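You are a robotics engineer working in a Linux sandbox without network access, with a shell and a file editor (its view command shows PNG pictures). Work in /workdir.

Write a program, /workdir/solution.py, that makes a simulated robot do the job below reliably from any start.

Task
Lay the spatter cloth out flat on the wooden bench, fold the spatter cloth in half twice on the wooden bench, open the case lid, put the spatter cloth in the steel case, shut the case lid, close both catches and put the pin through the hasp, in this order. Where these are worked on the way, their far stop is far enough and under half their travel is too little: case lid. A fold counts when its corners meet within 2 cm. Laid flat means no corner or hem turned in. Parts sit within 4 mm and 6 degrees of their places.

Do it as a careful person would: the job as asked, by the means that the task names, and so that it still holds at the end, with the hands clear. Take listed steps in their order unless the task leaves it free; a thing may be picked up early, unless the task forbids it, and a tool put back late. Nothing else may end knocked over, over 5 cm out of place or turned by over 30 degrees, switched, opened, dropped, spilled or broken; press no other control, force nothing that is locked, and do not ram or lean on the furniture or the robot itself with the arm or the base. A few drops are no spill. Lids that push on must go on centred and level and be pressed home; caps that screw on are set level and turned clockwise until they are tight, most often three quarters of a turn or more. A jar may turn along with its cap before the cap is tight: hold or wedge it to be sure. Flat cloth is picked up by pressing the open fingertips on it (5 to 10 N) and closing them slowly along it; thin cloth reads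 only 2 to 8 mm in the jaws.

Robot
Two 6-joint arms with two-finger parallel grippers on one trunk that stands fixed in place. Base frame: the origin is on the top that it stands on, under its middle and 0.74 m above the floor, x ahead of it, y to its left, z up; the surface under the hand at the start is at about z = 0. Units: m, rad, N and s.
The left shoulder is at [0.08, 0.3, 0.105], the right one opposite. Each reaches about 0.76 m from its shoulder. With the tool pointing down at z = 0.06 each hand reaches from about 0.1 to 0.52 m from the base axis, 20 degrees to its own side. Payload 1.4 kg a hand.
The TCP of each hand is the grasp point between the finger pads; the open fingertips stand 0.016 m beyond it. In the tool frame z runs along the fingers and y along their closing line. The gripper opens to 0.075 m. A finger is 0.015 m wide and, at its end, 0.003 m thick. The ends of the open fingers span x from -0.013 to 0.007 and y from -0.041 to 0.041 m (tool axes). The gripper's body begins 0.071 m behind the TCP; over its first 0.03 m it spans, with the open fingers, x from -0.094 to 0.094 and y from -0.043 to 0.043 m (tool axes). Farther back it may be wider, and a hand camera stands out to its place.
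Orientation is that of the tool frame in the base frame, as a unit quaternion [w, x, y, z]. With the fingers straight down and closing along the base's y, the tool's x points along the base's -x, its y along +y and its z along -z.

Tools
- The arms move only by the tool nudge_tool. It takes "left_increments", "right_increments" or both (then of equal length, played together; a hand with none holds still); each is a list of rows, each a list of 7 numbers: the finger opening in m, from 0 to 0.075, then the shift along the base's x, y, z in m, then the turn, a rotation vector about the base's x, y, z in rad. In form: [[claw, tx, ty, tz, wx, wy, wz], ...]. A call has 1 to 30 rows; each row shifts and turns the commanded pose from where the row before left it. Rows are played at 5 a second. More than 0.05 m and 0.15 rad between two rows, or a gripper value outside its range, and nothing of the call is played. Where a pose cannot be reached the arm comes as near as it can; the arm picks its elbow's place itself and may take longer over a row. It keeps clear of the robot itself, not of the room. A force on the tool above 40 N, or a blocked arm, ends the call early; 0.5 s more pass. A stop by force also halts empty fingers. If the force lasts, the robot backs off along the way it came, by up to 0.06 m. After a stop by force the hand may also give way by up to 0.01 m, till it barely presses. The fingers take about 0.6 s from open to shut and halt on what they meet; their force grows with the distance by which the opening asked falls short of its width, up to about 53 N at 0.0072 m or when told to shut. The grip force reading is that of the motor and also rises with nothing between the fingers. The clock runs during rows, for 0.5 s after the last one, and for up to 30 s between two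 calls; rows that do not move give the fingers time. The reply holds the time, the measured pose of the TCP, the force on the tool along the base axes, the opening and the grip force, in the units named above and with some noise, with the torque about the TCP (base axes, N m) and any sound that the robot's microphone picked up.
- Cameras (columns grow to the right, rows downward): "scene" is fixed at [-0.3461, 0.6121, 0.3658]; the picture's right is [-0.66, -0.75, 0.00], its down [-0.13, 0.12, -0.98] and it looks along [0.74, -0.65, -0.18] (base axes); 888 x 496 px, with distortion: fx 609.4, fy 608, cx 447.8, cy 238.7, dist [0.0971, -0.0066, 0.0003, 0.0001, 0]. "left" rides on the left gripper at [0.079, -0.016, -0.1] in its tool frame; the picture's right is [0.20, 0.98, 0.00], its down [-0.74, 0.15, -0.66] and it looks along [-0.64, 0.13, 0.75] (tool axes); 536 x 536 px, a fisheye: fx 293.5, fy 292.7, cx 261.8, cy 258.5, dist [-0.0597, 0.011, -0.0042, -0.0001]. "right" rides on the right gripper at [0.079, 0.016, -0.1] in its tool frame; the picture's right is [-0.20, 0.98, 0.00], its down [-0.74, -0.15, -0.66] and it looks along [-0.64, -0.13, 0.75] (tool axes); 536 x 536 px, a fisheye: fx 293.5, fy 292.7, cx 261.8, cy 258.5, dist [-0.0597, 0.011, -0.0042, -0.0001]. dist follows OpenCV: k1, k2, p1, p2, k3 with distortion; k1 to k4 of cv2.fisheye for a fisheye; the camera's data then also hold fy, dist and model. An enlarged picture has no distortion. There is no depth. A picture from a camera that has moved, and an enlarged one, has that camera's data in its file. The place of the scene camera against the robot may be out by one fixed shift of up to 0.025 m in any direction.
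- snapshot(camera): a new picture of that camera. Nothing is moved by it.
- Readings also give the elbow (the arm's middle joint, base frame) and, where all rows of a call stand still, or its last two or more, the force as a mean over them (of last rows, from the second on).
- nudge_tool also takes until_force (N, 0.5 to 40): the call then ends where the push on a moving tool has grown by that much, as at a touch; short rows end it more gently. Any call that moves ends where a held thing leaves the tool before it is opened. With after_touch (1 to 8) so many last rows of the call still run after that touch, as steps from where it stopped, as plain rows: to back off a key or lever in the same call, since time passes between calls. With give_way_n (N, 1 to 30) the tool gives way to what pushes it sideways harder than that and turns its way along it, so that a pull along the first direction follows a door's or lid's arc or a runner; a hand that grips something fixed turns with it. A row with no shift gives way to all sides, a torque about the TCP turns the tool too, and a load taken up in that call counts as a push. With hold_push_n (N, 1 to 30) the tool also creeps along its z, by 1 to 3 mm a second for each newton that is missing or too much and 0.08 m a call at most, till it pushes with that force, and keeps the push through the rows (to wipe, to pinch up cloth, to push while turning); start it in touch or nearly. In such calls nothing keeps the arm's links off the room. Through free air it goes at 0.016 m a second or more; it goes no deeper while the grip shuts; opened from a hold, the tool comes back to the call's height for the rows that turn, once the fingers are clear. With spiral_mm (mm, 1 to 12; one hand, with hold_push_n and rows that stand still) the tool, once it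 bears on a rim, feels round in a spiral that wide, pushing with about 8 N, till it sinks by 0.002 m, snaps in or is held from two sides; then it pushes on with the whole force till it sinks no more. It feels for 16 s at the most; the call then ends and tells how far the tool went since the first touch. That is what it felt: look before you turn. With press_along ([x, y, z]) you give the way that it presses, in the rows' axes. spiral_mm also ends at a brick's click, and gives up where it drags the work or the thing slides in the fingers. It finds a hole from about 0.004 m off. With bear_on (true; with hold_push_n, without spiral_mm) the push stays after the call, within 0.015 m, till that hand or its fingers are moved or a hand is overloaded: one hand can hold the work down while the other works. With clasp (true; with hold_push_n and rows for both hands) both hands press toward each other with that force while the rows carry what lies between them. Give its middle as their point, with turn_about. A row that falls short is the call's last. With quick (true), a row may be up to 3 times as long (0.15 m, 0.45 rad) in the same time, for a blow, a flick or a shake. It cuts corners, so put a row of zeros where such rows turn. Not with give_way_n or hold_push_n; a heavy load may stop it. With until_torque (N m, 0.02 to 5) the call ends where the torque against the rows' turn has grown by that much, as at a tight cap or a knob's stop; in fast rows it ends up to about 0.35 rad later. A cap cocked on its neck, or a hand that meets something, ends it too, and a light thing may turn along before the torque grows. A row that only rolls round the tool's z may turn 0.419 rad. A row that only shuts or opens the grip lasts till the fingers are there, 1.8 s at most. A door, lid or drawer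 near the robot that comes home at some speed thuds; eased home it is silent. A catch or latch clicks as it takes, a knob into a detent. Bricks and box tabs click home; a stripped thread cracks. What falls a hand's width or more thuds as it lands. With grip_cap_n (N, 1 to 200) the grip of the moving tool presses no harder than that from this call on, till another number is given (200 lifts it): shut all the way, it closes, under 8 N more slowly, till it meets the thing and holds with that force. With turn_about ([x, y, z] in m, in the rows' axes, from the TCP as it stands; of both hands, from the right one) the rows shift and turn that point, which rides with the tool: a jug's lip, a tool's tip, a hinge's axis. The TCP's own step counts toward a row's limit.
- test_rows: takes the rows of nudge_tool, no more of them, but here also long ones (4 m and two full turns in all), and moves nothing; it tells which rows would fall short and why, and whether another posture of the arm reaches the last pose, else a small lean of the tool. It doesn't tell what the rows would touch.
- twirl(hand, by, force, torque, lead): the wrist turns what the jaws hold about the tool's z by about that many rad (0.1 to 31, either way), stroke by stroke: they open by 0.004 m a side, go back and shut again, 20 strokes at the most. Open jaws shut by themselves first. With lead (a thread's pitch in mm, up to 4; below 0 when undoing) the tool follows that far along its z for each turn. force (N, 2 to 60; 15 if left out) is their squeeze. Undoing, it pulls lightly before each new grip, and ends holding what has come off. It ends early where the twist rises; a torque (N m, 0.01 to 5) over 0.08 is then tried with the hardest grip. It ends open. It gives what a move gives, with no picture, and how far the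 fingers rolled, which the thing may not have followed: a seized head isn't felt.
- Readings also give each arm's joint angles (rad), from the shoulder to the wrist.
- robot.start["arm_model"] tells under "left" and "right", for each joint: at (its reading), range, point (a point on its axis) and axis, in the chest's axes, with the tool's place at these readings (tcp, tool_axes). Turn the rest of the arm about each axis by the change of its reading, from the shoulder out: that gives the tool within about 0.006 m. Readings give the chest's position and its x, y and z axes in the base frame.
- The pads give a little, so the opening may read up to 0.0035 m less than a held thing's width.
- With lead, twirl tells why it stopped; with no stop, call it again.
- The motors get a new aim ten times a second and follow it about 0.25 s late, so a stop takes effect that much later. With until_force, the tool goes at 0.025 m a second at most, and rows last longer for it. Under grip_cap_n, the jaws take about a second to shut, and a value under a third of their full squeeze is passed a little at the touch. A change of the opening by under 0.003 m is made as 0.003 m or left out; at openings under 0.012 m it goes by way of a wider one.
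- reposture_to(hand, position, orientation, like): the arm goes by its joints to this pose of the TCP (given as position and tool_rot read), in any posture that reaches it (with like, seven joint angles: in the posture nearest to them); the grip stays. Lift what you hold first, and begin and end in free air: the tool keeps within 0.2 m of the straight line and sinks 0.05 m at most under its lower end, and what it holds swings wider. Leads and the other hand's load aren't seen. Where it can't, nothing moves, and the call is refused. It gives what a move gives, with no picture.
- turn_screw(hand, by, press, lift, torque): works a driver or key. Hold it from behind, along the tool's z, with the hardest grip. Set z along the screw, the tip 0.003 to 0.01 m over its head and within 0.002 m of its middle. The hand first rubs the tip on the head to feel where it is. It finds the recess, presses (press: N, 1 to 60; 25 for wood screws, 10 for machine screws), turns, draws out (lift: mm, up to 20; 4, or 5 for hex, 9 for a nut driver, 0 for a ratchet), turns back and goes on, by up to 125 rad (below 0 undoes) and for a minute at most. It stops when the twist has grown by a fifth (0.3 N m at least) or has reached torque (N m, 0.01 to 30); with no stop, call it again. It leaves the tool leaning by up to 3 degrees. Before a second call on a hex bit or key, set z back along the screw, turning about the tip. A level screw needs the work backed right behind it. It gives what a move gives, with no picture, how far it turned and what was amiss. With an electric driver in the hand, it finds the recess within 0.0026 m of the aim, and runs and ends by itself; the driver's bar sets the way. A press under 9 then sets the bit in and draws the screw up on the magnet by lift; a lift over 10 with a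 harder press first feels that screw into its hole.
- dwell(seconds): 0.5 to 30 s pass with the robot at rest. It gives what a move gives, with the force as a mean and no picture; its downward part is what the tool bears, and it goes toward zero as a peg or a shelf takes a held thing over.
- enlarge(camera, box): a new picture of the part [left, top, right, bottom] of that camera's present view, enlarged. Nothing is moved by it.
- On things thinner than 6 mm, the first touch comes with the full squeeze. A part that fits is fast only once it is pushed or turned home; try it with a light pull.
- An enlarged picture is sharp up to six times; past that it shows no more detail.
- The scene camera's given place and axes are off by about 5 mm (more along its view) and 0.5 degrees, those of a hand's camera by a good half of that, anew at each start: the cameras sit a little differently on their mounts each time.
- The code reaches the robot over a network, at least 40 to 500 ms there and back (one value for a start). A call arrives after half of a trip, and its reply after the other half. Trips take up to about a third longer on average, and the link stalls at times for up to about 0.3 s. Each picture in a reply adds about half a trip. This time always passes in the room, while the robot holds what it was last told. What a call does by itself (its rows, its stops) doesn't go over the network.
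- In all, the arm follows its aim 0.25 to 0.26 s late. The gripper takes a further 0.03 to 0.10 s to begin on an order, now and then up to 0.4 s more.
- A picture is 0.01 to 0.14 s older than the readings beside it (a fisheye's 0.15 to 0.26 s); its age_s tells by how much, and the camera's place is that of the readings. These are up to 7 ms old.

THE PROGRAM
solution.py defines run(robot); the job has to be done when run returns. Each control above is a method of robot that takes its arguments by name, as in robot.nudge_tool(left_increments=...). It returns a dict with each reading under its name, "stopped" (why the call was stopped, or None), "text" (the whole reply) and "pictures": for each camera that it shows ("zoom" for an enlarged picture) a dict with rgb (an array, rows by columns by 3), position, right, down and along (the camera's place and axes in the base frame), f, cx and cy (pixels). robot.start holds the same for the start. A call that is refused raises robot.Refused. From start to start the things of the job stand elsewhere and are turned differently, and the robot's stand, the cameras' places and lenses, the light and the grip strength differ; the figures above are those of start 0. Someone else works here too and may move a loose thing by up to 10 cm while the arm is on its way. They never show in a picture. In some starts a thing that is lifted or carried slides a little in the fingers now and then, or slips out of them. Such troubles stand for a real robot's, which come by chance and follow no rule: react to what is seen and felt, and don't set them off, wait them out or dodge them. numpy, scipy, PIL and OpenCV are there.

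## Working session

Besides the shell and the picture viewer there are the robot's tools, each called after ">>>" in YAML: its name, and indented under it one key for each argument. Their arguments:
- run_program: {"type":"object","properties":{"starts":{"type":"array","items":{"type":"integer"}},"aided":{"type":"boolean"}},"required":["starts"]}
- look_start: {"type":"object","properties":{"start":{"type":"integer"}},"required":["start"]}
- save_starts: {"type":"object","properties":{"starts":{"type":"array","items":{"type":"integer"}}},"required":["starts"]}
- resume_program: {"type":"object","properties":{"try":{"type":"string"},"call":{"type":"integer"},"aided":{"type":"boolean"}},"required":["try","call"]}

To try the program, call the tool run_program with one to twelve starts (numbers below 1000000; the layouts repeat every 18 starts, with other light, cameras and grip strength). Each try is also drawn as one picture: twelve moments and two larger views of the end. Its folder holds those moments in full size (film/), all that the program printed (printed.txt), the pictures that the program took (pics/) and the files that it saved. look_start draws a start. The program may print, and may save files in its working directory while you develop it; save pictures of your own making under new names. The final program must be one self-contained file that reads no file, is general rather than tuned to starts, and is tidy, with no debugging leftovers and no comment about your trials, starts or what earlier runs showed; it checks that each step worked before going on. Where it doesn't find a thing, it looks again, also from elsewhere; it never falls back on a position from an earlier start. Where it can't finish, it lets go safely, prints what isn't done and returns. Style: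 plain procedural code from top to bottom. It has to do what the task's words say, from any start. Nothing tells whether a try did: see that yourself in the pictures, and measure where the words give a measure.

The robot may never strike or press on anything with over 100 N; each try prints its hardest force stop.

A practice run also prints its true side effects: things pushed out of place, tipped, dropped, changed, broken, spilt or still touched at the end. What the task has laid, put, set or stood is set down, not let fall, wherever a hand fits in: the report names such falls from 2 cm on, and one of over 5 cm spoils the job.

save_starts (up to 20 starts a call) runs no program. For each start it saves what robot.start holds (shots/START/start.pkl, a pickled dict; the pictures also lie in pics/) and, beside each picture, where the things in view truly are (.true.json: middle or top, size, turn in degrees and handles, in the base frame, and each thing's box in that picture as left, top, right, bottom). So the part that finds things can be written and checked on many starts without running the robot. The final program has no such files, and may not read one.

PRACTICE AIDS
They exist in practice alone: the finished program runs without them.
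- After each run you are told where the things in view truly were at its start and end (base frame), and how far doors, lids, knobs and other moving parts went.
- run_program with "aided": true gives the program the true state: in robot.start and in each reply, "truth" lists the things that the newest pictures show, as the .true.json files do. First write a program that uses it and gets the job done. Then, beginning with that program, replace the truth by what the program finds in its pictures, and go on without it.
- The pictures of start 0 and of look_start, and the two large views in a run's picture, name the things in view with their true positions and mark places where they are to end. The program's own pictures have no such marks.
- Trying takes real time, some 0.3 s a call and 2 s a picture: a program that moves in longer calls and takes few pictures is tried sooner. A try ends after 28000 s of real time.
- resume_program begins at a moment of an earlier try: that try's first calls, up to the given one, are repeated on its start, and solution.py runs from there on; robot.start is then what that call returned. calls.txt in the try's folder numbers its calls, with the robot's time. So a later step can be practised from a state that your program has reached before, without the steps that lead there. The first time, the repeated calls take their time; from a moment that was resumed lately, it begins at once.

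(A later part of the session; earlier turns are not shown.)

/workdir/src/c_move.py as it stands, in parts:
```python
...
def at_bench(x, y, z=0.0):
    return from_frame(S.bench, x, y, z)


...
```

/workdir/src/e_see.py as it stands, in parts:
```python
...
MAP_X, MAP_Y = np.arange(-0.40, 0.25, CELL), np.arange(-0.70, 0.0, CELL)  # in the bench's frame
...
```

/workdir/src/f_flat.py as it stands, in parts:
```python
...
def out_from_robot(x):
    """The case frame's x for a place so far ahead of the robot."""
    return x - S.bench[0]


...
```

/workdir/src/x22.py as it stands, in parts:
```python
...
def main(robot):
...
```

```bash
cd /workdir; cat /tmp/g.py; cat /tmp/s7.py | head -50
```

```text
exec(open('/workdir/dev/fake.py').read().split("if __name__")[0])
exec(compile(open('/workdir/solution.py').read(),'/workdir/solution.py','exec')); os.chdir('/tmp')
import re
cal=pickle.load(open('/workdir/dev/cal2.pkl','rb'))
for n in map(int,sys.argv[2:]):
    TXT.clear(); f=Fake(n); f.truth.append(dict(name='steel case',top=[*CS[n],0],yaw=0)); D.case0=None; robot=Proxy(f); begin(robot); D.start=n
    S.case=S.bench=np.array([*CS[n],0.]); S.errors={h:np.array(cal[n if n in cal else 0][h]) for h in SIDE}
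    for h in SIDE: park(h)
    S.near={h:near_edge(h) for h in SIDE}
    t=time.time()
    try: exec(open(sys.argv[1]).read())
    except Exception: traceback.print_exc()
    print(n,'sim',round(f.t),'cpu',round(time.time()-t))
    for l in TXT:
        if '    ' not in l[:32] and not re.search('view|span|pinched|corner_near|bottom|STATE|pin\\?',l): print(re.sub(r'^\[[^]]*\]','',l)[:150])
def holds(h): return True
def holds_pin(h): return True
def width(h): return .004
def fakemask(x0,x1,y0,y1):
    m=np.zeros((len(MAP_X),len(MAP_Y)),np.uint8); m[np.ix_((MAP_X>x0)&(MAP_X<x1),(MAP_Y>y0)&(MAP_Y<y1))]=1; return m
S.trim = dict.fromkeys([*SIDE, "strip"], 0.0)
_h=hems_about
def hems_about(*a): _h(*a); return .1,.1
def is_bare(*a): return False
x1=min(out_from_robot(.45),.11)
print(fold_first(fakemask(x1-.3,x1,-.483,-.18),.02)); park('left')
x0=min(out_from_robot(.445),.105)-.21
print(fold_second(fakemask(x0,x0+.15,-.483,-.18),.02))
park('right'); shake_out(fakemask(x0,x0+.15,-.483,-.18))
park('right'); x=out_from_robot(.3); print(take_edge(at_bench(x,-.43),level(np.array(np.pi/2)),.03,.07,.003))
```

```bash
cd /workdir; cat > /tmp/s8.py <<'EOF'
def holds(h): return True
def width(h): return .004
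def fakemask(x0,x1,y0,y1):
    m=np.zeros((len(MAP_X),len(MAP_Y)),np.uint8); m[np.ix_((MAP_X>x0)&(MAP_X<x1),(MAP_Y>y0)&(MAP_Y<y1))]=1; return m
_h=hems_about
def hems_about(*a): _h(*a); return .1,.1
x0=min(out_from_robot(.445),.105)-.21
def dev_start(r): pass
def fold_first(*a): return True
def lay_flat(): return 0,0
def survey(*a): return 0,fakemask(x0,x0+.15,-.483,-.18)
def is_strip(): return True
def true_corners(): return np.array([at_bench(out_from_robot(.37),-.25)]*4)
D.start=int(os.environ['ST']); main(robot)
EOF
for a in "0 0" "116 8" "111 3" "7 7"; do set -- $a; ST=$1 timeout 250 python3 /tmp/g.py /tmp/s8.py $2 2>&1 | grep -v "carry\|hems\|lean" | cut -c1-110 | tr '\n' ';'; echo; done
```

```text
Traceback (most recent call last):;  File "/tmp/g.py", line 11, in <module>;    try: exec(open(sys.argv[1]).read());         ~~~~^^^^^^^^^^^^^^^^^^^^^^^^^^;  File "<string>", line 14, in <module>;  File "/workdir/solution.py", line 2243, in main;    mask = survey(lane_middle())[1]; state('fold1');                                     ~~~~~^^^^^^^^^;  File "/workdir/solution.py", line 2173, in state;    note('STATE',tag,T['lies_open'],T['top_z'],c.round(3),'pairs mm',[round(1000*size(c[i]-c[j])) for i,j in (;                                                                                                              ;IndexError: list index out of range;0 sim 4 cpu 0;
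Traceback (most recent call last):;  File "/tmp/g.py", line 11, in <module>;    try: exec(open(sys.argv[1]).read());         ~~~~^^^^^^^^^^^^^^^^^^^^^^^^^^;  File "<string>", line 14, in <module>;  File "/workdir/solution.py", line 2243, in main;    mask = survey(lane_middle())[1]; state('fold1');                                     ~~~~~^^^^^^^^^;  File "/workdir/solution.py", line 2173, in state;    note('STATE',tag,T['lies_open'],T['top_z'],c.round(3),'pairs mm',[round(1000*size(c[i]-c[j])) for i,j in (;                                                                                                              ;IndexError: list index out of range;8 sim 4 cpu 0;
Traceback (most recent call last):;  File "/tmp/g.py", line 11, in <module>;    try: exec(open(sys.argv[1]).read());         ~~~~^^^^^^^^^^^^^^^^^^^^^^^^^^;  File "<string>", line 14, in <module>;  File "/workdir/solution.py", line 2243, in main;    mask = survey(lane_middle())[1]; state('fold1');                                     ~~~~~^^^^^^^^^;  File "/workdir/solution.py", line 2173, in state;    note('STATE',tag,T['lies_open'],T['top_z'],c.round(3),'pairs mm',[round(1000*size(c[i]-c[j])) for i,j in (;                                                                                                              ;IndexError: list index out of range;3 sim 4 cpu 0;
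Traceback (most recent call last):;  File "/tmp/g.py", line 11, in <module>;    try: exec(open(sys.argv[1]).read());         ~~~~^^^^^^^^^^^^^^^^^^^^^^^^^^;  File "<string>", line 14, in <module>;  File "/workdir/solution.py", line 2243, in main;    mask = survey(lane_middle())[1]; state('fold1');                                     ~~~~~^^^^^^^^^;  File "/workdir/solution.py", line 2173, in state;    note('STATE',tag,T['lies_open'],T['top_z'],c.round(3),'pairs mm',[round(1000*size(c[i]-c[j])) for i,j in (;                                                                                                              ;IndexError: list index out of range;7 sim 5 cpu 0;
```

```bash
cd /workdir; sed -i 's/^D.start=int/look("right"); D.start=int/' /tmp/s8.py
for a in "0 0" "116 8" "111 3" "7 7"; do set -- $a; ST=$1 timeout 250 python3 /tmp/g.py /tmp/s8.py $2 2>&1 | grep -v "carry\|hems\|lean" | cut -c1-110 | tr '\n' ';'; echo; done; wc -l src/[a-z]_*.py | tail -1
```

```text
LIMIT left [-0.9879     nan     nan     nan  0.2322 -1.0619] [ 0.3163 -0.2263  0.113 ];0 sim 130 cpu 23; KIND 0.03 0.55; ridge2 0.002075 [0.0,0.0,-1.0] 0.149; closed 0.004; comb -0.05043; closed 0.004; rubbed [-0.0348,-0.3501,-0.0031] [-0.0348,-0.3801,-0.0031]; funnel 0.01303; at [-0.0131,-0.2641,-0.003] [0.0,-0.25,0.0]; at [-0.0392,-0.2911,-0.003] [0.0,-0.25,0.0]; DONE;
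8 sim 128 cpu 24; KIND 0.06 0.55; ridge2 0.006865 [0.0,0.0,-1.0] 0.149; closed 0.004; comb -0.1053; closed 0.004; rubbed [0.0149,-0.3501,-0.0029] [0.0149,-0.3801,-0.0029]; funnel 0.01863; at [0.0359,-0.2639,-0.0028] [0.05,-0.25,0.0]; at [0.0092,-0.2904,-0.0027] [0.05,-0.25,0.0]; DONE;
3 sim 87 cpu 15; KIND 0.03 0.47; ridge2 0.0001621 [0.0,0.0,-1.0] 0.149; closed 0.004; funnel 0.01547; at [-0.0141,-0.2643,-0.0028] [0.0,-0.25,0.0]; at [-0.0409,-0.2911,-0.0026] [0.0,-0.25,0.0]; rubbed [-0.0351,-0.35,-0.0029] [-0.0351,-0.38,-0.0029]; DONE;
7 sim 91 cpu 17; KIND 0.06 0.55; ridge2 0.002553 [-0.05,0.0,-0.9988] 0.149; closed 0.004; rubbed [-0.085,-0.3501,-0.003] [-0.085,-0.3801,-0.003]; funnel 0.01588; at [-0.0639,-0.2636,-0.0028] [-0.05,-0.25,0.0]; at [-0.0906,-0.2897,-0.0026] [-0.05,-0.25,0.0]; DONE;
 2111 total
```

>>> run_program:
  starts: [6,0,10,108,4,116,115,109,7,110,111,112]
  aided: true

```text
start 6: the program ran to its end; ended at 539 s after 324 calls; force stops 0; side effects: none; picture: runs/044_start6/film.png
truly, at the start (base frame, m): spatter cloth middle [0.368, -0.192, 0.018], its own corners [[0.412, -0.129, 0.001], [0.441, -0.28, 0.001], [0.406, -0.24, 0.039], [0.276, -0.101, 0.001]], 29% lying open; wooden bench top [0.345, 0.2, 0.0], turned 90.0 degrees; case lid middle [0.42, 0.088, 0.054], turned to -0.0 degrees (shut 0.0, open 102.0); steel case top [0.42, 0.095, 0.004], turned 0.0 degrees; locking pin middle [0.229, 0.214, 0.008], turned 146.0 degrees; clamp nut middle [0.395, 0.332, 0.022], turned -90.0 degrees; bracket rib middle [0.485, 0.34, 0.041], turned -90.0 degrees; clamp nut middle [0.32, 0.332, 0.022], turned -90.0 degrees; clamp strap middle [0.425, 0.39, 0.025], turned -90.0 degrees; heel pin middle [0.31, 0.39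, 0.025], turned -90.0 degrees; stop pin middle [0.25, 0.334, 0.035], turned -90.0 degrees; clamp strap middle [0.425, 0.446, 0.025], turned -90.0 degrees; stop pin middle [0.25, 0.39, 0.035], turned -90.0 degrees; heel pin middle [0.31, 0.446, 0.025], turned -90.0 degrees; tee weld sample middle [0.345, -0.465, 0.022], turned -90.0 degrees; stop pin middle [0.25, 0.446, 0.035], turned -90.0 degrees
truly, at the end (base frame, m): spatter cloth middle [0.285, -0.295, 0.006], its own corners [[0.353, -0.222, 0.002], [0.347, -0.222, 0.005], [0.362, -0.238, 0.001], [0.349, -0.221, 0.001]], 26% lying open; wooden bench top [0.345, 0.2, 0.0], turned 90.0 degrees; case lid middle [0.42, 0.088, 0.054], turned to -0.0 degrees (shut 0.0, open 102.0); locking pin middle [0.229, 0.214, 0.008], turned 146.0 degrees; stop pin middle [0.25, 0.334, 0.035], turned -90.0 degrees; stop pin middle [0.25, 0.39, 0.035], turned -90.0 degrees; clamp nut middle [0.32, 0.332, 0.022], turned -90.0 degrees; heel pin middle [0.31, 0.39, 0.025], turned -90.0 degrees; near case catch middle [0.35, -0.053, 0.03], turned to 50.0 degrees (shut 0.0, open 50.0); stop pin middle [0.25, 0.446, 0.035], turned -90.0 degrees; heel pin middle [0.31, 0.446, 0.025], turned -90.0 degrees; clamp nut middle [0.395, 0.332, 0.022], turned -90.0 degrees; butt weld sample middle [0.26, -0.439, 0.018], turned -90.0 degrees; tee weld sample middle [0.345, -0.465, 0.022], turned -90.0 degrees; far case catch middle [0.49, -0.053, 0.03], turned to 50.0 degrees (shut 0.0, open 50.0); clamp strap middle [0.425, 0.39, 0.025], turned -90.0 degrees
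truly, parts that move: case lid turns from 0 (shut) to 102 (open) degrees: -0 at the start, -0 to -0 on the way, -0 at the end; near case catch turns from 0 (shut) to 50 (open) degrees: 50 at the start, 50 to 50 on the way, 50 at the end; far case catch turns from 0 (shut) to 50 (open) degrees: 50 at the start, 50 to 50 on the way, 50 at the end

start 0: the program ran to its end; ended at 620 s after 331 calls; force stops 0; side effects: spatter cloth is still touched; picture: runs/044_start0/film.png
truly, at the start (base frame, m): spatter cloth middle [0.361, -0.178, 0.016], its own corners [[0.397, -0.097, 0.001], [0.461, -0.24, 0.001], [0.394, -0.152, 0.048], [0.254, -0.112, 0.001]], 30% lying open; wooden bench top [0.295, 0.2, 0.0], turned 90.0 degrees; case lid middle [0.37, 0.088, 0.054], turned to -0.0 degrees (shut 0.0, open 102.0); steel case top [0.37, 0.095, 0.004], turned 0.0 degrees; locking pin middle [0.114, 0.11, 0.008], turned 70.0 degrees; bracket rib middle [0.435, 0.34, 0.041], turned -90.0 degrees; clamp nut middle [0.345, 0.332, 0.022], turned -90.0 degrees; clamp strap middle [0.375, 0.39, 0.025], turned -90.0 degrees; clamp nut middle [0.27, 0.332, 0.022], turned -90.0 degrees; clamp strap middle [0.375, 0.446, 0.025], turned -90.0 degrees; box leaflet middle [0.589, -0.31, 0.133], turned -90.0 degrees; heel pin middle [0.26, 0.39, 0.025], turned -90.0 degrees; stop pin middle [0.2, 0.334, 0.035], turned -90.0 degrees; heel pin middle [0.26, 0.446, 0.025], turned -90.0 degrees; tee weld sample middle [0.295, -0.465, 0.022], turned -90.0 degrees; steel case middle [0.356, 0.083, 0.025], turned 0.0 degrees
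truly, at the end (base frame, m): spatter cloth middle [0.285, -0.231, 0.003], its own corners [[0.358, -0.084, 0.001], [0.356, -0.085, 0.003], [0.339, -0.386, 0.006], [0.34, -0.381, 0.005]], 49% lying open; case lid middle [0.37, 0.088, 0.054], turned to -0.0 degrees (shut 0.0, open 102.0); locking pin middle [0.114, 0.11, 0.008], turned 70.0 degrees; stop pin middle [0.2, 0.334, 0.035], turned -90.0 degrees; clamp nut middle [0.27, 0.332, 0.022], turned -90.0 degrees; near case catch middle [0.3, -0.053, 0.03], turned to 50.0 degrees (shut 0.0, open 50.0); heel pin middle [0.26, 0.39, 0.025], turned -90.0 degrees; stop pin middle [0.2, 0.39, 0.035], turned -90.0 degrees; clamp nut middle [0.345, 0.332, 0.022], turned -90.0 degrees; heel pin middle [0.26, 0.446, 0.025], turned -90.0 degrees; stop pin middle [0.2, 0.446, 0.035], turned -90.0 degrees; clamp strap middle [0.375, 0.39, 0.025], turned -90.0 degrees; butt weld sample middle [0.21, -0.439, 0.018], turned -90.0 degrees; far case catch middle [0.44, -0.053, 0.03], turned to 50.0 degrees (shut 0.0, open 50.0); tee weld sample middle [0.295, -0.465, 0.022], turned -90.0 degrees; bracket rib middle [0.435, 0.34, 0.041], turned -90.0 degrees
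truly, parts that move: case lid turns from 0 (shut) to 102 (open) degrees: -0 at the start, -0 to -0 on the way, -0 at the end; near case catch turns from 0 (shut) to 50 (open) degrees: 50 at the start, 50 to 50 on the way, 50 at the end; far case catch turns from 0 (shut) to 50 (open) degrees: 50 at the start, 50 to 50 on the way, 50 at the end
 > LIMIT and not getattr(D, 'over', 0): D.over = 1; raise RuntimeError('time')
                                                                           ^^^^^^^^^^^^^^^^^^^^^^^^^^
RuntimeError: time

start 10: the program ran to its end; ended at 404 s after 244 calls; force stops 0; side effects: none; picture: runs/044_start10/film.png
truly, at the start (base frame, m): spatter cloth middle [0.332, -0.211, 0.019], its own corners [[0.383, -0.148, 0.001], [0.397, -0.301, 0.001], [0.374, -0.216, 0.053], [0.266, -0.121, 0.001]], 27% lying open; wooden bench top [0.345, 0.2, 0.0], turned 90.0 degrees; case lid middle [0.42, 0.088, 0.054], turned to -0.0 degrees (shut 0.0, open 102.0); steel case top [0.42, 0.095, 0.004], turned 0.0 degrees; clamp nut middle [0.395, 0.332, 0.022], turned -90.0 degrees; bracket rib middle [0.485, 0.34, 0.041], turned -90.0 degrees; clamp nut middle [0.32, 0.332, 0.022], turned -90.0 degrees; clamp strap middle [0.425, 0.39, 0.025], turned -90.0 degrees; heel pin middle [0.31, 0.39, 0.025], turned -90.0 degrees; stop pin middle [0.25, 0.334, 0.035], turned -90.0 degrees; clamp strap middle [0.425, 0.446, 0.025], turned -90.0 degrees; stop pin middle [0.25, 0.39, 0.035], turned -90.0 degrees; heel pin middle [0.31, 0.446, 0.025], turned -90.0 degrees; tee weld sample middle [0.345, -0.465, 0.022], turned -90.0 degrees; butt weld sample middle [0.26, -0.439, 0.018], turned -90.0 degrees; stop pin middle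 [0.25, 0.446, 0.035], turned -90.0 degrees
truly, at the end (base frame, m): spatter cloth middle [0.291, -0.304, 0.004], its own corners [[0.363, -0.236, 0.003], [0.365, -0.237, 0.006], [0.37, -0.245, 0.001], [0.362, -0.237, 0.001]], 27% lying open; wooden bench top [0.345, 0.2, 0.0], turned 90.0 degrees; case lid middle [0.42, 0.088, 0.054], turned to -0.0 degrees (shut 0.0, open 102.0); locking pin middle [0.121, 0.057, 0.008], turned 117.0 degrees; butt weld sample middle [0.26, -0.439, 0.018], turned -90.0 degrees; tee weld sample middle [0.345, -0.465, 0.022], turned -90.0 degrees; stop pin middle [0.25, 0.334, 0.035], turned -90.0 degrees; stop pin middle [0.25, 0.39, 0.035], turned -90.0 degrees; clamp nut middle [0.32, 0.332, 0.022], turned -90.0 degrees; heel pin middle [0.31, 0.39, 0.025], turned -90.0 degrees; lap weld sample middle [0.26, -0.502, 0.018], turned -90.0 degrees; stop pin middle [0.25, 0.446, 0.035], turned -90.0 degrees; heel pin middle [0.31, 0.446, 0.025], turned -90.0 degrees; clamp nut middle [0.395, 0.332, 0.022], turned -90.0 degrees; corner weld sample middle [0.345, -0.545, 0.022], turned -90.0 degrees; clamp strap middle [0.425, 0.39, 0.025], turned -90.0 degrees
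truly, parts that move: case lid turns from 0 (shut) to 102 (open) degrees: -0 at the start, -0 to -0 on the way, -0 at the end; near case catch turns from 0 (shut) to 50 (open) degrees: 50 at the start, 50 to 50 on the way, 50 at the end; far case catch turns from 0 (shut) to 50 (open) degrees: 50 at the start, 50 to 50 on the way, 50 at the end

start 108: the program ran to its end; ended at 452 s after 273 calls; force stops 0; side effects: none; picture: runs/044_start108/film.png
truly, at the start (base frame, m): spatter cloth middle [0.361, -0.178, 0.016], its own corners [[0.397, -0.097, 0.001], [0.461, -0.24, 0.001], [0.394, -0.152, 0.048], [0.254, -0.112, 0.001]], 30% lying open; wooden bench top [0.295, 0.2, 0.0], turned 90.0 degrees; case lid middle [0.37, 0.088, 0.054], turned to -0.0 degrees (shut 0.0, open 102.0); steel case top [0.37, 0.095, 0.004], turned 0.0 degrees; locking pin middle [0.114, 0.11, 0.008], turned 70.0 degrees; bracket rib middle [0.435, 0.34, 0.041], turned -90.0 degrees; clamp nut middle [0.345, 0.332, 0.022], turned -90.0 degrees; clamp strap middle [0.375, 0.39, 0.025], turned -90.0 degrees; clamp nut middle [0.27, 0.332, 0.022], turned -90.0 degrees; clamp strap middle [0.375, 0.446, 0.025], turned -90.0 degrees; box leaflet middle [0.589, -0.31, 0.133], turned -90.0 degrees; heel pin middle [0.26, 0.39, 0.025], turned -90.0 degrees; stop pin middle [0.2, 0.334, 0.035], turned -90.0 degrees; heel pin middle [0.26, 0.446, 0.025], turned -90.0 degrees; tee weld sample middle [0.295, -0.465, 0.022], turned -90.0 degrees; steel case middle [0.356, 0.083, 0.025], turned 0.0 degrees
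truly, at the end (base frame, m): spatter cloth middle [0.282, -0.28, 0.006], its own corners [[0.363, -0.227, 0.004], [0.25, -0.223, 0.021], [0.362, -0.226, 0.001], [0.364, -0.213, 0.004]], 26% lying open; wooden bench top [0.295, 0.2, 0.0], turned 90.0 degrees; case lid middle [0.37, 0.088, 0.054], turned to -0.0 degrees (shut 0.0, open 102.0); locking pin middle [0.114, 0.11, 0.008], turned 70.0 degrees; stop pin middle [0.2, 0.334, 0.035], turned -90.0 degrees; clamp nut middle [0.27, 0.332, 0.022], turned -90.0 degrees; butt weld sample middle [0.21, -0.439, 0.018], turned -90.0 degrees; tee weld sample middle [0.295, -0.465, 0.022], turned -90.0 degrees; heel pin middle [0.26, 0.39, 0.025], turned -90.0 degrees; stop pin middle [0.2, 0.39, 0.035], turned -90.0 degrees; clamp nut middle [0.345, 0.332, 0.022], turned -90.0 degrees; heel pin middle [0.26, 0.446, 0.025], turned -90.0 degrees; stop pin middle [0.2, 0.446, 0.035], turned -90.0 degrees; clamp strap middle [0.375, 0.39, 0.025], turned -90.0 degrees; lap weld sample middle [0.21, -0.502, 0.018], turned -90.0 degrees; bracket rib middle [0.435, 0.34, 0.041], turned -90.0 degrees
truly, parts that move: case lid turns from 0 (shut) to 102 (open) degrees: -0 at the start, -0 to -0 on the way, -0 at the end; near case catch turns from 0 (shut) to 50 (open) degrees: 50 at the start, 50 to 50 on the way, 50 at the end; far case catch turns from 0 (shut) to 50 (open) degrees: 50 at the start, 50 to 50 on the way, 50 at the end

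start 4: the program ran to its end; ended at 601 s after 351 calls; force stops 0; side effects: spatter cloth is still touched; picture: runs/044_start4/film.png
truly, at the start (base frame, m): spatter cloth middle [0.399, -0.202, 0.018], its own corners [[0.433, -0.127, 0.005], [0.494, -0.268, 0.001], [0.456, -0.222, 0.032], [0.278, -0.161, 0.001]], 29% lying open; wooden bench top [0.345, 0.2, 0.0], turned 90.0 degrees; case lid middle [0.42, 0.088, 0.054], turned to -0.0 degrees (shut 0.0, open 102.0); locking pin middle [0.189, 0.137, 0.008], turned 63.0 degrees; clamp nut middle [0.395, 0.332, 0.022], turned -90.0 degrees; bracket rib middle [0.485, 0.34, 0.041], turned -90.0 degrees; clamp nut middle [0.32, 0.332, 0.022], turned -90.0 degrees; clamp strap middle [0.425, 0.39, 0.025], turned -90.0 degrees; heel pin middle [0.31, 0.39, 0.025], turned -90.0 degrees; stop pin middle [0.25, 0.334, 0.035], turned -90.0 degrees; clamp strap middle [0.425, 0.446, 0.025], turned -90.0 degrees; stop pin middle [0.25, 0.39, 0.035], turned -90.0 degrees; heel pin middle [0.31, 0.446, 0.025], turned -90.0 degrees; tee weld sample middle [0.345, -0.465, 0.022], turned -90.0 degrees; butt weld sample middle [0.26, -0.439, 0.018], turned -90.0 degrees; stop pin middle [0.25, 0.446, 0.035], turned -90.0 degrees
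truly, at the end (base frame, m): spatter cloth middle [0.321, -0.294, 0.006], its own corners [[0.382, -0.217, 0.001], [0.382, -0.212, 0.001], [0.38, -0.267, 0.053], [0.401, -0.253, 0.001]], 27% lying open; wooden bench top [0.345, 0.2, 0.0], turned 90.0 degrees; case lid middle [0.42, 0.088, 0.054], turned to -0.0 degrees (shut 0.0, open 102.0); locking pin middle [0.189, 0.137, 0.008], turned 63.0 degrees; stop pin middle [0.25, 0.334, 0.035], turned -90.0 degrees; stop pin middle [0.25, 0.39, 0.035], turned -90.0 degrees; clamp nut middle [0.32, 0.332, 0.022], turned -90.0 degrees; heel pin middle [0.31, 0.39, 0.025], turned -90.0 degrees; near case catch middle [0.35, -0.053, 0.03], turned to 50.0 degrees (shut 0.0, open 50.0); stop pin middle [0.25, 0.446, 0.035], turned -90.0 degrees; clamp nut middle [0.395, 0.332, 0.022], turned -90.0 degrees; heel pin middle [0.31, 0.446, 0.025], turned -90.0 degrees; tee weld sample middle [0.345, -0.465, 0.022], turned -90.0 degrees; butt weld sample middle [0.26, -0.439, 0.018], turned -90.0 degrees; far case catch middle [0.49, -0.053, 0.03], turned to 50.0 degrees (shut 0.0, open 50.0); clamp strap middle [0.425, 0.39, 0.025], turned -90.0 degrees
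truly, parts that move: case lid turns from 0 (shut) to 102 (open) degrees: -0 at the start, -0 to -0 on the way, -0 at the end; near case catch turns from 0 (shut) to 50 (open) degrees: 50 at the start, 50 to 50 on the way, 50 at the end; far case catch turns from 0 (shut) to 50 (open) degrees: 50 at the start, 50 to 50 on the way, 50 at the end

start 116: the program ran to its end; ended at 491 s after 311 calls; force stops 0; side effects: none; picture: runs/044_start116/film.png
truly, at the start (base frame, m): spatter cloth middle [0.272, -0.174, 0.015], its own corners [[0.309, -0.096, 0.001], [0.373, -0.231, 0.002], [0.261, -0.129, 0.036], [0.171, -0.112, 0.001]], 30% lying open; wooden bench top [0.245, 0.25, 0.0], turned 90.0 degrees; case lid middle [0.32, 0.138, 0.054], turned to -0.0 degrees (shut 0.0, open 102.0); steel case top [0.32, 0.145, 0.004], turned 0.0 degrees; locking pin middle [0.156, 0.009, 0.008], turned -34.0 degrees; bracket rib middle [0.385, 0.39, 0.041], turned -90.0 degrees; box leaflet middle [0.539, -0.26, 0.133], turned -90.0 degrees; clamp nut middle [0.295, 0.382, 0.022], turned -90.0 degrees; clamp strap middle [0.325, 0.44, 0.025], turned -90.0 degrees; steel case middle [0.306, 0.133, 0.025], turned 0.0 degrees; clamp nut middle [0.22, 0.382, 0.022], turned -90.0 degrees; tee weld sample middle [0.245, -0.415, 0.022], turned -90.0 degrees; clamp strap middle [0.325, 0.496, 0.025], turned -90.0 degrees; heel pin middle [0.21, 0.44, 0.025], turned -90.0 degrees; corner weld sample middle [0.245, -0.495, 0.022], turned -90.0 degrees; heel pin middle [0.21, 0.496, 0.025], turned -90.0 degrees
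truly, at the end (base frame, m): spatter cloth middle [0.278, -0.231, 0.005], its own corners [[0.356, -0.167, 0.002], [0.35, -0.165, 0.011], [0.359, -0.173, 0.001], [0.352, -0.168, 0.002]], 26% lying open; case lid middle [0.32, 0.138, 0.054], turned to -0.0 degrees (shut 0.0, open 102.0); locking pin middle [0.156, 0.009, 0.008], turned -34.0 degrees; clamp nut middle [0.295, 0.382, 0.022], turned -90.0 degrees; clamp nut middle [0.22, 0.382, 0.022], turned -90.0 degrees; far case catch middle [0.39, -0.003, 0.03], turned to 50.0 degrees (shut 0.0, open 50.0); stop pin middle [0.15, 0.384, 0.035], turned -90.0 degrees; near case catch middle [0.25, -0.003, 0.03], turned to 50.0 degrees (shut 0.0, open 50.0); box leaflet middle [0.539, -0.26, 0.133], turned -90.0 degrees; bracket rib middle [0.385, 0.39, 0.041], turned -90.0 degrees; heel pin middle [0.21, 0.44, 0.025], turned -90.0 degrees; clamp strap middle [0.325, 0.44, 0.025], turned -90.0 degrees; stop pin middle [0.15, 0.44, 0.035], turned -90.0 degrees; heel pin middle [0.21, 0.496, 0.025], turned -90.0 degrees; clamp strap middle [0.325, 0.496, 0.025], turned -90.0 degrees; steel case middle [0.306, 0.133, 0.025], turned 0.0 degrees
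truly, parts that move: case lid turns from 0 (shut) to 102 (open) degrees: -0 at the start, -0 to -0 on the way, -0 at the end; near case catch turns from 0 (shut) to 50 (open) degrees: 50 at the start, 50 to 50 on the way, 50 at the end; far case catch turns from 0 (shut) to 50 (open) degrees: 50 at the start, 50 to 50 on the way, 50 at the end

start 115: the program ran to its end; ended at 621 s after 370 calls; force stops 0; side effects: spatter cloth is still touched; picture: runs/044_start115/film.png
truly, at the start (base frame, m): spatter cloth middle [0.381, -0.283, 0.021], its own corners [[0.446, -0.232, 0.002], [0.417, -0.383, 0.001], [0.398, -0.347, 0.066], [0.313, -0.163, 0.004]], 28% lying open; wooden bench top [0.345, 0.15, 0.0], turned 90.0 degrees; case lid middle [0.42, 0.038, 0.054], turned to -0.0 degrees (shut 0.0, open 102.0); steel case top [0.42, 0.045, 0.004], turned 0.0 degrees; locking pin middle [0.248, 0.154, 0.008], turned 152.0 degrees; clamp nut middle [0.395, 0.282, 0.022], turned -90.0 degrees; clamp strap middle [0.425, 0.34, 0.025], turned -90.0 degrees; bracket rib middle [0.485, 0.29, 0.041], turned -90.0 degrees; clamp nut middle [0.32, 0.282, 0.022], turned -90.0 degrees; heel pin middle [0.31, 0.34, 0.025], turned -90.0 degrees; clamp strap middle [0.425, 0.396, 0.025], turned -90.0 degrees; heel pin middle [0.31, 0.396, 0.025], turned -90.0 degrees; stop pin middle [0.25, 0.284, 0.035], turned -90.0 degrees; stop pin middle [0.25, 0.34, 0.035], turned -90.0 degrees; stop pin middle [0.25, 0.396, 0.035], turned -90.0 degrees; near case catch middle [0.35, -0.103, 0.03], turned to 50.0 degrees (shut 0.0, open 50.0)
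truly, at the end (base frame, m): spatter cloth middle [0.337, -0.317, 0.006], its own corners [[0.406, -0.237, 0.001], [0.407, -0.24, 0.006], [0.406, -0.252, 0.001], [0.396, -0.238, 0.001]], 25% lying open; case lid middle [0.42, 0.038, 0.054], turned to -0.0 degrees (shut 0.0, open 102.0); locking pin middle [0.248, 0.154, 0.008], turned 152.0 degrees; tee weld sample middle [0.345, -0.515, 0.022], turned -90.0 degrees; butt weld sample middle [0.26, -0.489, 0.018], turned -90.0 degrees; stop pin middle [0.25, 0.34, 0.035], turned -90.0 degrees; stop pin middle [0.25, 0.284, 0.035], turned -90.0 degrees; heel pin middle [0.31, 0.34, 0.025], turned -90.0 degrees; stop pin middle [0.25, 0.396, 0.035], turned -90.0 degrees; clamp nut middle [0.32, 0.282, 0.022], turned -90.0 degrees; lap weld sample middle [0.26, -0.552, 0.018], turned -90.0 degrees; heel pin middle [0.31, 0.396, 0.025], turned -90.0 degrees; corner weld sample middle [0.345, -0.595, 0.022], turned -90.0 degrees; clamp nut middle [0.395, 0.282, 0.022], turned -90.0 degrees; clamp strap middle [0.425, 0.34, 0.025], turned -90.0 degrees; clamp strap middle [0.425, 0.396, 0.025], turned -90.0 degrees
truly, parts that move: case lid turns from 0 (shut) to 102 (open) degrees: -0 at the start, -0 to -0 on the way, -0 at the end; near case catch turns from 0 (shut) to 50 (open) degrees: 50 at the start, 50 to 50 on the way, 50 at the end; far case catch turns from 0 (shut) to 50 (open) degrees: 50 at the start, 50 to 50 on the way, 50 at the end
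 > LIMIT and not getattr(D, 'over', 0): D.over = 1; raise RuntimeError('time')
                                                                           ^^^^^^^^^^^^^^^^^^^^^^^^^^
RuntimeError: time

start 109: the program ran to its end; ended at 622 s after 314 calls; force stops 0; side effects: none; picture: runs/044_start109/film.png
truly, at the start (base frame, m): spatter cloth middle [0.239, -0.253, 0.018], its own corners [[0.292, -0.187, 0.001], [0.304, -0.342, 0.001], [0.251, -0.241, 0.054], [0.171, -0.159, 0.001]], 29% lying open; wooden bench top [0.245, 0.2, 0.0], turned 90.0 degrees; case lid middle [0.32, 0.088, 0.054], turned to -0.0 degrees (shut 0.0, open 102.0); steel case top [0.32, 0.095, 0.004], turned 0.0 degrees; locking pin middle [0.138, 0.087, 0.008], turned -28.0 degrees; bracket rib middle [0.385, 0.34, 0.041], turned -90.0 degrees; box leaflet middle [0.539, -0.31, 0.133], turned -90.0 degrees; clamp nut middle [0.295, 0.332, 0.022], turned -90.0 degrees; clamp strap middle [0.325, 0.39, 0.025], turned -90.0 degrees; clamp strap middle [0.325, 0.446, 0.025], turned -90.0 degrees; clamp nut middle [0.22, 0.332, 0.022], turned -90.0 degrees; heel pin middle [0.21, 0.39, 0.025], turned -90.0 degrees; steel case middle [0.306, 0.083, 0.025], turned 0.0 degrees; tee weld sample middle [0.245, -0.465, 0.022], turned -90.0 degrees; heel pin middle [0.21, 0.446, 0.025], turned -90.0 degrees; far case catch middle [0.39, -0.053, 0.03], turned to 50.0 degrees (shut 0.0, open 50.0)
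truly, at the end (base frame, m): spatter cloth middle [0.287, -0.245, 0.003], its own corners [[0.188, -0.09, 0.001], [0.358, -0.095, 0.001], [0.349, -0.399, 0.003], [0.19, -0.387, 0.001]], 56% lying open; wooden bench top [0.245, 0.2, 0.0], turned 90.0 degrees; case lid middle [0.32, 0.088, 0.054], turned to -0.0 degrees (shut 0.0, open 102.0); locking pin middle [0.138, 0.087, 0.008], turned -28.0 degrees; clamp nut middle [0.295, 0.332, 0.022], turned -90.0 degrees; clamp nut middle [0.22, 0.332, 0.022], turned -90.0 degrees; heel pin middle [0.21, 0.39, 0.025], turned -90.0 degrees; stop pin middle [0.15, 0.334, 0.035], turned -90.0 degrees; clamp strap middle [0.325, 0.39, 0.025], turned -90.0 degrees; bracket rib middle [0.385, 0.34, 0.041], turned -90.0 degrees; stop pin middle [0.15, 0.39, 0.035], turned -90.0 degrees; heel pin middle [0.21, 0.446, 0.025], turned -90.0 degrees; clamp strap middle [0.325, 0.446, 0.025], turned -90.0 degrees; stop pin middle [0.15, 0.446, 0.035], turned -90.0 degrees; near case catch middle [0.25, -0.053, 0.03], turned to 50.0 degrees (shut 0.0, open 50.0); butt weld sample middle [0.16, -0.439, 0.018], turned -90.0 degrees
truly, parts that move: case lid turns from 0 (shut) to 102 (open) degrees: -0 at the start, -0 to -0 on the way, -0 at the end; far case catch turns from 0 (shut) to 50 (open) degrees: 50 at the start, 50 to 50 on the way, 50 at the end; near case catch turns from 0 (shut) to 50 (open) degrees: 50 at the start, 50 to 50 on the way, 50 at the end
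 > LIMIT and not getattr(D, 'over', 0): D.over = 1; raise RuntimeError('time')
                                                                           ^^^^^^^^^^^^^^^^^^^^^^^^^^
RuntimeError: time

start 7: the program ran to its end; ended at 621 s after 350 calls; force stops 0; side effects: spatter cloth is still touched; picture: runs/044_start7/film.png
truly, at the start (base frame, m): spatter cloth middle [0.381, -0.283, 0.021], its own corners [[0.446, -0.232, 0.002], [0.417, -0.383, 0.001], [0.398, -0.347, 0.066], [0.313, -0.163, 0.004]], 28% lying open; wooden bench top [0.345, 0.15, 0.0], turned 90.0 degrees; case lid middle [0.42, 0.038, 0.054], turned to -0.0 degrees (shut 0.0, open 102.0); steel case top [0.42, 0.045, 0.004], turned 0.0 degrees; locking pin middle [0.248, 0.154, 0.008], turned 152.0 degrees; clamp nut middle [0.395, 0.282, 0.022], turned -90.0 degrees; clamp strap middle [0.425, 0.34, 0.025], turned -90.0 degrees; bracket rib middle [0.485, 0.29, 0.041], turned -90.0 degrees; clamp nut middle [0.32, 0.282, 0.022], turned -90.0 degrees; heel pin middle [0.31, 0.34, 0.025], turned -90.0 degrees; clamp strap middle [0.425, 0.396, 0.025], turned -90.0 degrees; heel pin middle [0.31, 0.396, 0.025], turned -90.0 degrees; stop pin middle [0.25, 0.284, 0.035], turned -90.0 degrees; stop pin middle [0.25, 0.34, 0.035], turned -90.0 degrees; stop pin middle [0.25, 0.396, 0.035], turned -90.0 degrees; near case catch middle [0.35, -0.103, 0.03], turned to 50.0 degrees (shut 0.0, open 50.0)
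truly, at the end (base frame, m): spatter cloth middle [0.338, -0.312, 0.006], its own corners [[0.42, -0.25, 0.003], [0.418, -0.253, 0.006], [0.42, -0.258, 0.001], [0.414, -0.249, 0.001]], 24% lying open; wooden bench top [0.345, 0.15, 0.0], turned 90.0 degrees; case lid middle [0.42, 0.038, 0.054], turned to -0.0 degrees (shut 0.0, open 102.0); locking pin middle [0.248, 0.154, 0.008], turned 152.0 degrees; butt weld sample middle [0.26, -0.489, 0.018], turned -90.0 degrees; tee weld sample middle [0.345, -0.515, 0.022], turned -90.0 degrees; stop pin middle [0.25, 0.34, 0.035], turned -90.0 degrees; stop pin middle [0.25, 0.284, 0.035], turned -90.0 degrees; stop pin middle [0.25, 0.396, 0.035], turned -90.0 degrees; heel pin middle [0.31, 0.34, 0.025], turned -90.0 degrees; clamp nut middle [0.32, 0.282, 0.022], turned -90.0 degrees; lap weld sample middle [0.26, -0.552, 0.018], turned -90.0 degrees; heel pin middle [0.31, 0.396, 0.025], turned -90.0 degrees; corner weld sample middle [0.345, -0.595, 0.022], turned -90.0 degrees; clamp nut middle [0.395, 0.282, 0.022], turned -90.0 degrees; clamp strap middle [0.425, 0.34, 0.025], turned -90.0 degrees
truly, parts that move: case lid turns from 0 (shut) to 102 (open) degrees: -0 at the start, -0 to -0 on the way, -0 at the end; near case catch turns from 0 (shut) to 50 (open) degrees: 50 at the start, 50 to 50 on the way, 50 at the end; far case catch turns from 0 (shut) to 50 (open) degrees: 50 at the start, 50 to 50 on the way, 50 at the end
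 > LIMIT and not getattr(D, 'over', 0): D.over = 1; raise RuntimeError('time')
                                                                           ^^^^^^^^^^^^^^^^^^^^^^^^^^
RuntimeError: time

start 110: the program ran to its end; ended at 521 s after 339 calls; force stops 1, the hardest at 40 N; side effects: none; picture: runs/044_start110/film.png
truly, at the start (base frame, m): spatter cloth middle [0.256, -0.228, 0.018], its own corners [[0.28, -0.148, 0.001], [0.352, -0.274, 0.001], [0.302, -0.223, 0.034], [0.147, -0.174, 0.001]], 28% lying open; wooden bench top [0.245, 0.2, 0.0], turned 90.0 degrees; case lid middle [0.32, 0.088, 0.054], turned to -0.0 degrees (shut 0.0, open 102.0); steel case top [0.32, 0.095, 0.004], turned 0.0 degrees; bracket rib middle [0.385, 0.34, 0.041], turned -90.0 degrees; box leaflet middle [0.539, -0.31, 0.133], turned -90.0 degrees; clamp nut middle [0.295, 0.332, 0.022], turned -90.0 degrees; clamp strap middle [0.325, 0.39, 0.025], turned -90.0 degrees; clamp strap middle [0.325, 0.446, 0.025], turned -90.0 degrees; clamp nut middle [0.22, 0.332, 0.022], turned -90.0 degrees; heel pin middle [0.21, 0.39, 0.025], turned -90.0 degrees; steel case middle [0.306, 0.083, 0.025], turned 0.0 degrees; tee weld sample middle [0.245, -0.465, 0.022], turned -90.0 degrees; heel pin middle [0.21, 0.446, 0.025], turned -90.0 degrees; far case catch middle [0.39, -0.053, 0.03], turned to 50.0 degrees (shut 0.0, open 50.0); stop pin middle [0.15, 0.334, 0.035], turned -90.0 degrees
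truly, at the end (base frame, m): spatter cloth middle [0.27, -0.286, 0.005], its own corners [[0.341, -0.219, 0.002], [0.342, -0.218, 0.009], [0.348, -0.221, 0.001], [0.336, -0.217, 0.002]], 27% lying open; wooden bench top [0.245, 0.2, 0.0], turned 90.0 degrees; case lid middle [0.32, 0.088, 0.054], turned to -0.0 degrees (shut 0.0, open 102.0); steel case top [0.32, 0.095, 0.004], turned 0.0 degrees; locking pin middle [0.143, -0.004, 0.007], turned 179.0 degrees; clamp nut middle [0.295, 0.332, 0.022], turned -90.0 degrees; clamp nut middle [0.22, 0.332, 0.022], turned -90.0 degrees; heel pin middle [0.21, 0.39, 0.025], turned -90.0 degrees; far case catch middle [0.39, -0.053, 0.03], turned to 50.0 degrees (shut 0.0, open 50.0); stop pin middle [0.15, 0.334, 0.035], turned -90.0 degrees; clamp strap middle [0.325, 0.39, 0.025], turned -90.0 degrees; near case catch middle [0.25, -0.053, 0.03], turned to 50.0 degrees (shut 0.0, open 50.0); bracket rib middle [0.385, 0.34, 0.041], turned -90.0 degrees; stop pin middle [0.15, 0.39, 0.035], turned -90.0 degrees; box leaflet middle [0.539, -0.31, 0.133], turned -90.0 degrees; heel pin middle [0.21, 0.446, 0.025], turned -90.0 degrees
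truly, parts that move: case lid turns from 0 (shut) to 102 (open) degrees: -0 at the start, -0 to -0 on the way, -0 at the end; far case catch turns from 0 (shut) to 50 (open) degrees: 50 at the start, 50 to 50 on the way, 50 at the end; near case catch turns from 0 (shut) to 50 (open) degrees: 50 at the start, 50 to 50 on the way, 50 at the end

start 111: the program ran to its end; ended at 620 s after 380 calls; force stops 0; side effects: spatter cloth is still touched; picture: runs/044_start111/film.png
truly, at the start (base frame, m): spatter cloth middle [0.31, -0.273, 0.018], its own corners [[0.346, -0.193, 0.001], [0.409, -0.331, 0.001], [0.328, -0.26, 0.047], [0.194, -0.226, 0.001]], 29% lying open; wooden bench top [0.295, 0.15, 0.0], turned 90.0 degrees; case lid middle [0.37, 0.038, 0.054], turned to -0.0 degrees (shut 0.0, open 102.0); steel case top [0.37, 0.045, 0.004], turned 0.0 degrees; locking pin middle [0.133, 0.003, 0.008], turned -171.0 degrees; bracket rib middle [0.435, 0.29, 0.041], turned -90.0 degrees; clamp strap middle [0.375, 0.34, 0.025], turned -90.0 degrees; clamp nut middle [0.345, 0.282, 0.022], turned -90.0 degrees; clamp strap middle [0.375, 0.396, 0.025], turned -90.0 degrees; clamp nut middle [0.27, 0.282, 0.022], turned -90.0 degrees; heel pin middle [0.26, 0.34, 0.025], turned -90.0 degrees; heel pin middle [0.26, 0.396, 0.025], turned -90.0 degrees; box leaflet middle [0.589, -0.36, 0.133], turned -90.0 degrees; stop pin middle [0.2, 0.284, 0.035], turned -90.0 degrees; stop pin middle [0.2, 0.34, 0.035], turned -90.0 degrees; far case catch middle [0.44, -0.103, 0.03], turned to 50.0 degrees (shut 0.0, open 50.0)
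truly, at the end (base frame, m): spatter cloth middle [0.314, -0.278, 0.005], its own corners [[0.376, -0.124, 0.005], [0.384, -0.422, 0.001], [0.213, -0.436, 0.001], [0.211, -0.129, 0.001]], 55% lying open; wooden bench top [0.295, 0.15, 0.0], turned 90.0 degrees; case lid middle [0.37, 0.038, 0.054], turned to -0.0 degrees (shut 0.0, open 102.0); locking pin middle [0.133, 0.003, 0.008], turned -171.0 degrees; butt weld sample middle [0.21, -0.489, 0.018], turned -90.0 degrees; near case catch middle [0.3, -0.103, 0.03], turned to 50.0 degrees (shut 0.0, open 50.0); tee weld sample middle [0.295, -0.515, 0.022], turned -90.0 degrees; lap weld sample middle [0.21, -0.552, 0.018], turned -90.0 degrees; corner weld sample middle [0.295, -0.595, 0.022], turned -90.0 degrees; pipe weld sample middle [0.21, -0.618, 0.022], turned -90.0 degrees; far case catch middle [0.44, -0.103, 0.03], turned to 50.0 degrees (shut 0.0, open 50.0); steel case middle [0.356, 0.033, 0.025], turned 0.0 degrees; box leaflet middle [0.589, -0.36, 0.133], turned -90.0 degrees; clamp nut middle [0.27, 0.282, 0.022], turned -90.0 degrees; stop pin middle [0.2, 0.284, 0.035], turned -90.0 degrees; clamp nut middle [0.345, 0.282, 0.022], turned -90.0 degrees
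truly, parts that move: case lid turns from 0 (shut) to 102 (open) degrees: -0 at the start, -0 to -0 on the way, -0 at the end; far case catch turns from 0 (shut) to 50 (open) degrees: 50 at the start, 50 to 50 on the way, 50 at the end; near case catch turns from 0 (shut) to 50 (open) degrees: 50 at the start, 50 to 50 on the way, 50 at the end
 > LIMIT and not getattr(D, 'over', 0): D.over = 1; raise RuntimeError('time')
                                                                           ^^^^^^^^^^^^^^^^^^^^^^^^^^
RuntimeError: time

start 112: the program ran to its end; ended at 622 s after 312 calls; force stops 0; side effects: spatter cloth is still touched; picture: runs/044_start112/film.png
truly, at the start (base frame, m): spatter cloth middle [0.399, -0.202, 0.018], its own corners [[0.433, -0.127, 0.005], [0.494, -0.268, 0.001], [0.456, -0.222, 0.032], [0.278, -0.161, 0.001]], 29% lying open; wooden bench top [0.345, 0.2, 0.0], turned 90.0 degrees; case lid middle [0.42, 0.088, 0.054], turned to -0.0 degrees (shut 0.0, open 102.0); steel case top [0.42, 0.095, 0.004], turned 0.0 degrees; locking pin middle [0.189, 0.137, 0.008], turned 63.0 degrees; clamp nut middle [0.395, 0.332, 0.022], turned -90.0 degrees; bracket rib middle [0.485, 0.34, 0.041], turned -90.0 degrees; clamp nut middle [0.32, 0.332, 0.022], turned -90.0 degrees; clamp strap middle [0.425, 0.39, 0.025], turned -90.0 degrees; heel pin middle [0.31, 0.39, 0.025], turned -90.0 degrees; stop pin middle [0.25, 0.334, 0.035], turned -90.0 degrees; clamp strap middle [0.425, 0.446, 0.025], turned -90.0 degrees; stop pin middle [0.25, 0.39, 0.035], turned -90.0 degrees; heel pin middle [0.31, 0.446, 0.025], turned -90.0 degrees; tee weld sample middle [0.345, -0.465, 0.022], turned -90.0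 degrees; butt weld sample middle [0.26, -0.439, 0.018], turned -90.0 degrees
truly, at the end (base frame, m): spatter cloth middle [0.31, -0.235, 0.185], its own corners [[0.304, -0.143, 0.267], [0.323, -0.095, 0.058], [0.302, -0.375, 0.037], [0.3, -0.342, 0.302]], 15% lying open; wooden bench top [0.345, 0.2, 0.0], turned 90.0 degrees; case lid middle [0.42, 0.088, 0.054], turned to -0.0 degrees (shut 0.0, open 102.0); locking pin middle [0.189, 0.137, 0.008], turned 63.0 degrees; near case catch middle [0.35, -0.053, 0.03], turned to 50.0 degrees (shut 0.0, open 50.0); butt weld sample middle [0.26, -0.439, 0.018], turned -90.0 degrees; tee weld sample middle [0.345, -0.465, 0.022], turned -90.0 degrees; lap weld sample middle [0.26, -0.502, 0.018], turned -90.0 degrees; far case catch middle [0.49, -0.053, 0.03], turned to 50.0 degrees (shut 0.0, open 50.0); corner weld sample middle [0.345, -0.545, 0.022], turned -90.0 degrees; pipe weld sample middle [0.26, -0.568, 0.022], turned -90.0 degrees; steel case middle [0.406, 0.083, 0.025], turned 0.0 degrees; box leaflet middle [0.639, -0.31, 0.133], turned -90.0 degrees
truly, parts that move: case lid turns from 0 (shut) to 102 (open) degrees: -0 at the start, -0 to -0 on the way, -0 at the end; near case catch turns from 0 (shut) to 50 (open) degrees: 50 at the start, 50 to 50 on the way, 50 at the end; far case catch turns from 0 (shut) to 50 (open) degrees: 50 at the start, 50 to 50 on the way, 50 at the end
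 > LIMIT and not getattr(D, 'over', 0): D.over = 1; raise RuntimeError('time')
                                                                           ^^^^^^^^^^^^^^^^^^^^^^^^^^
RuntimeError: time
```

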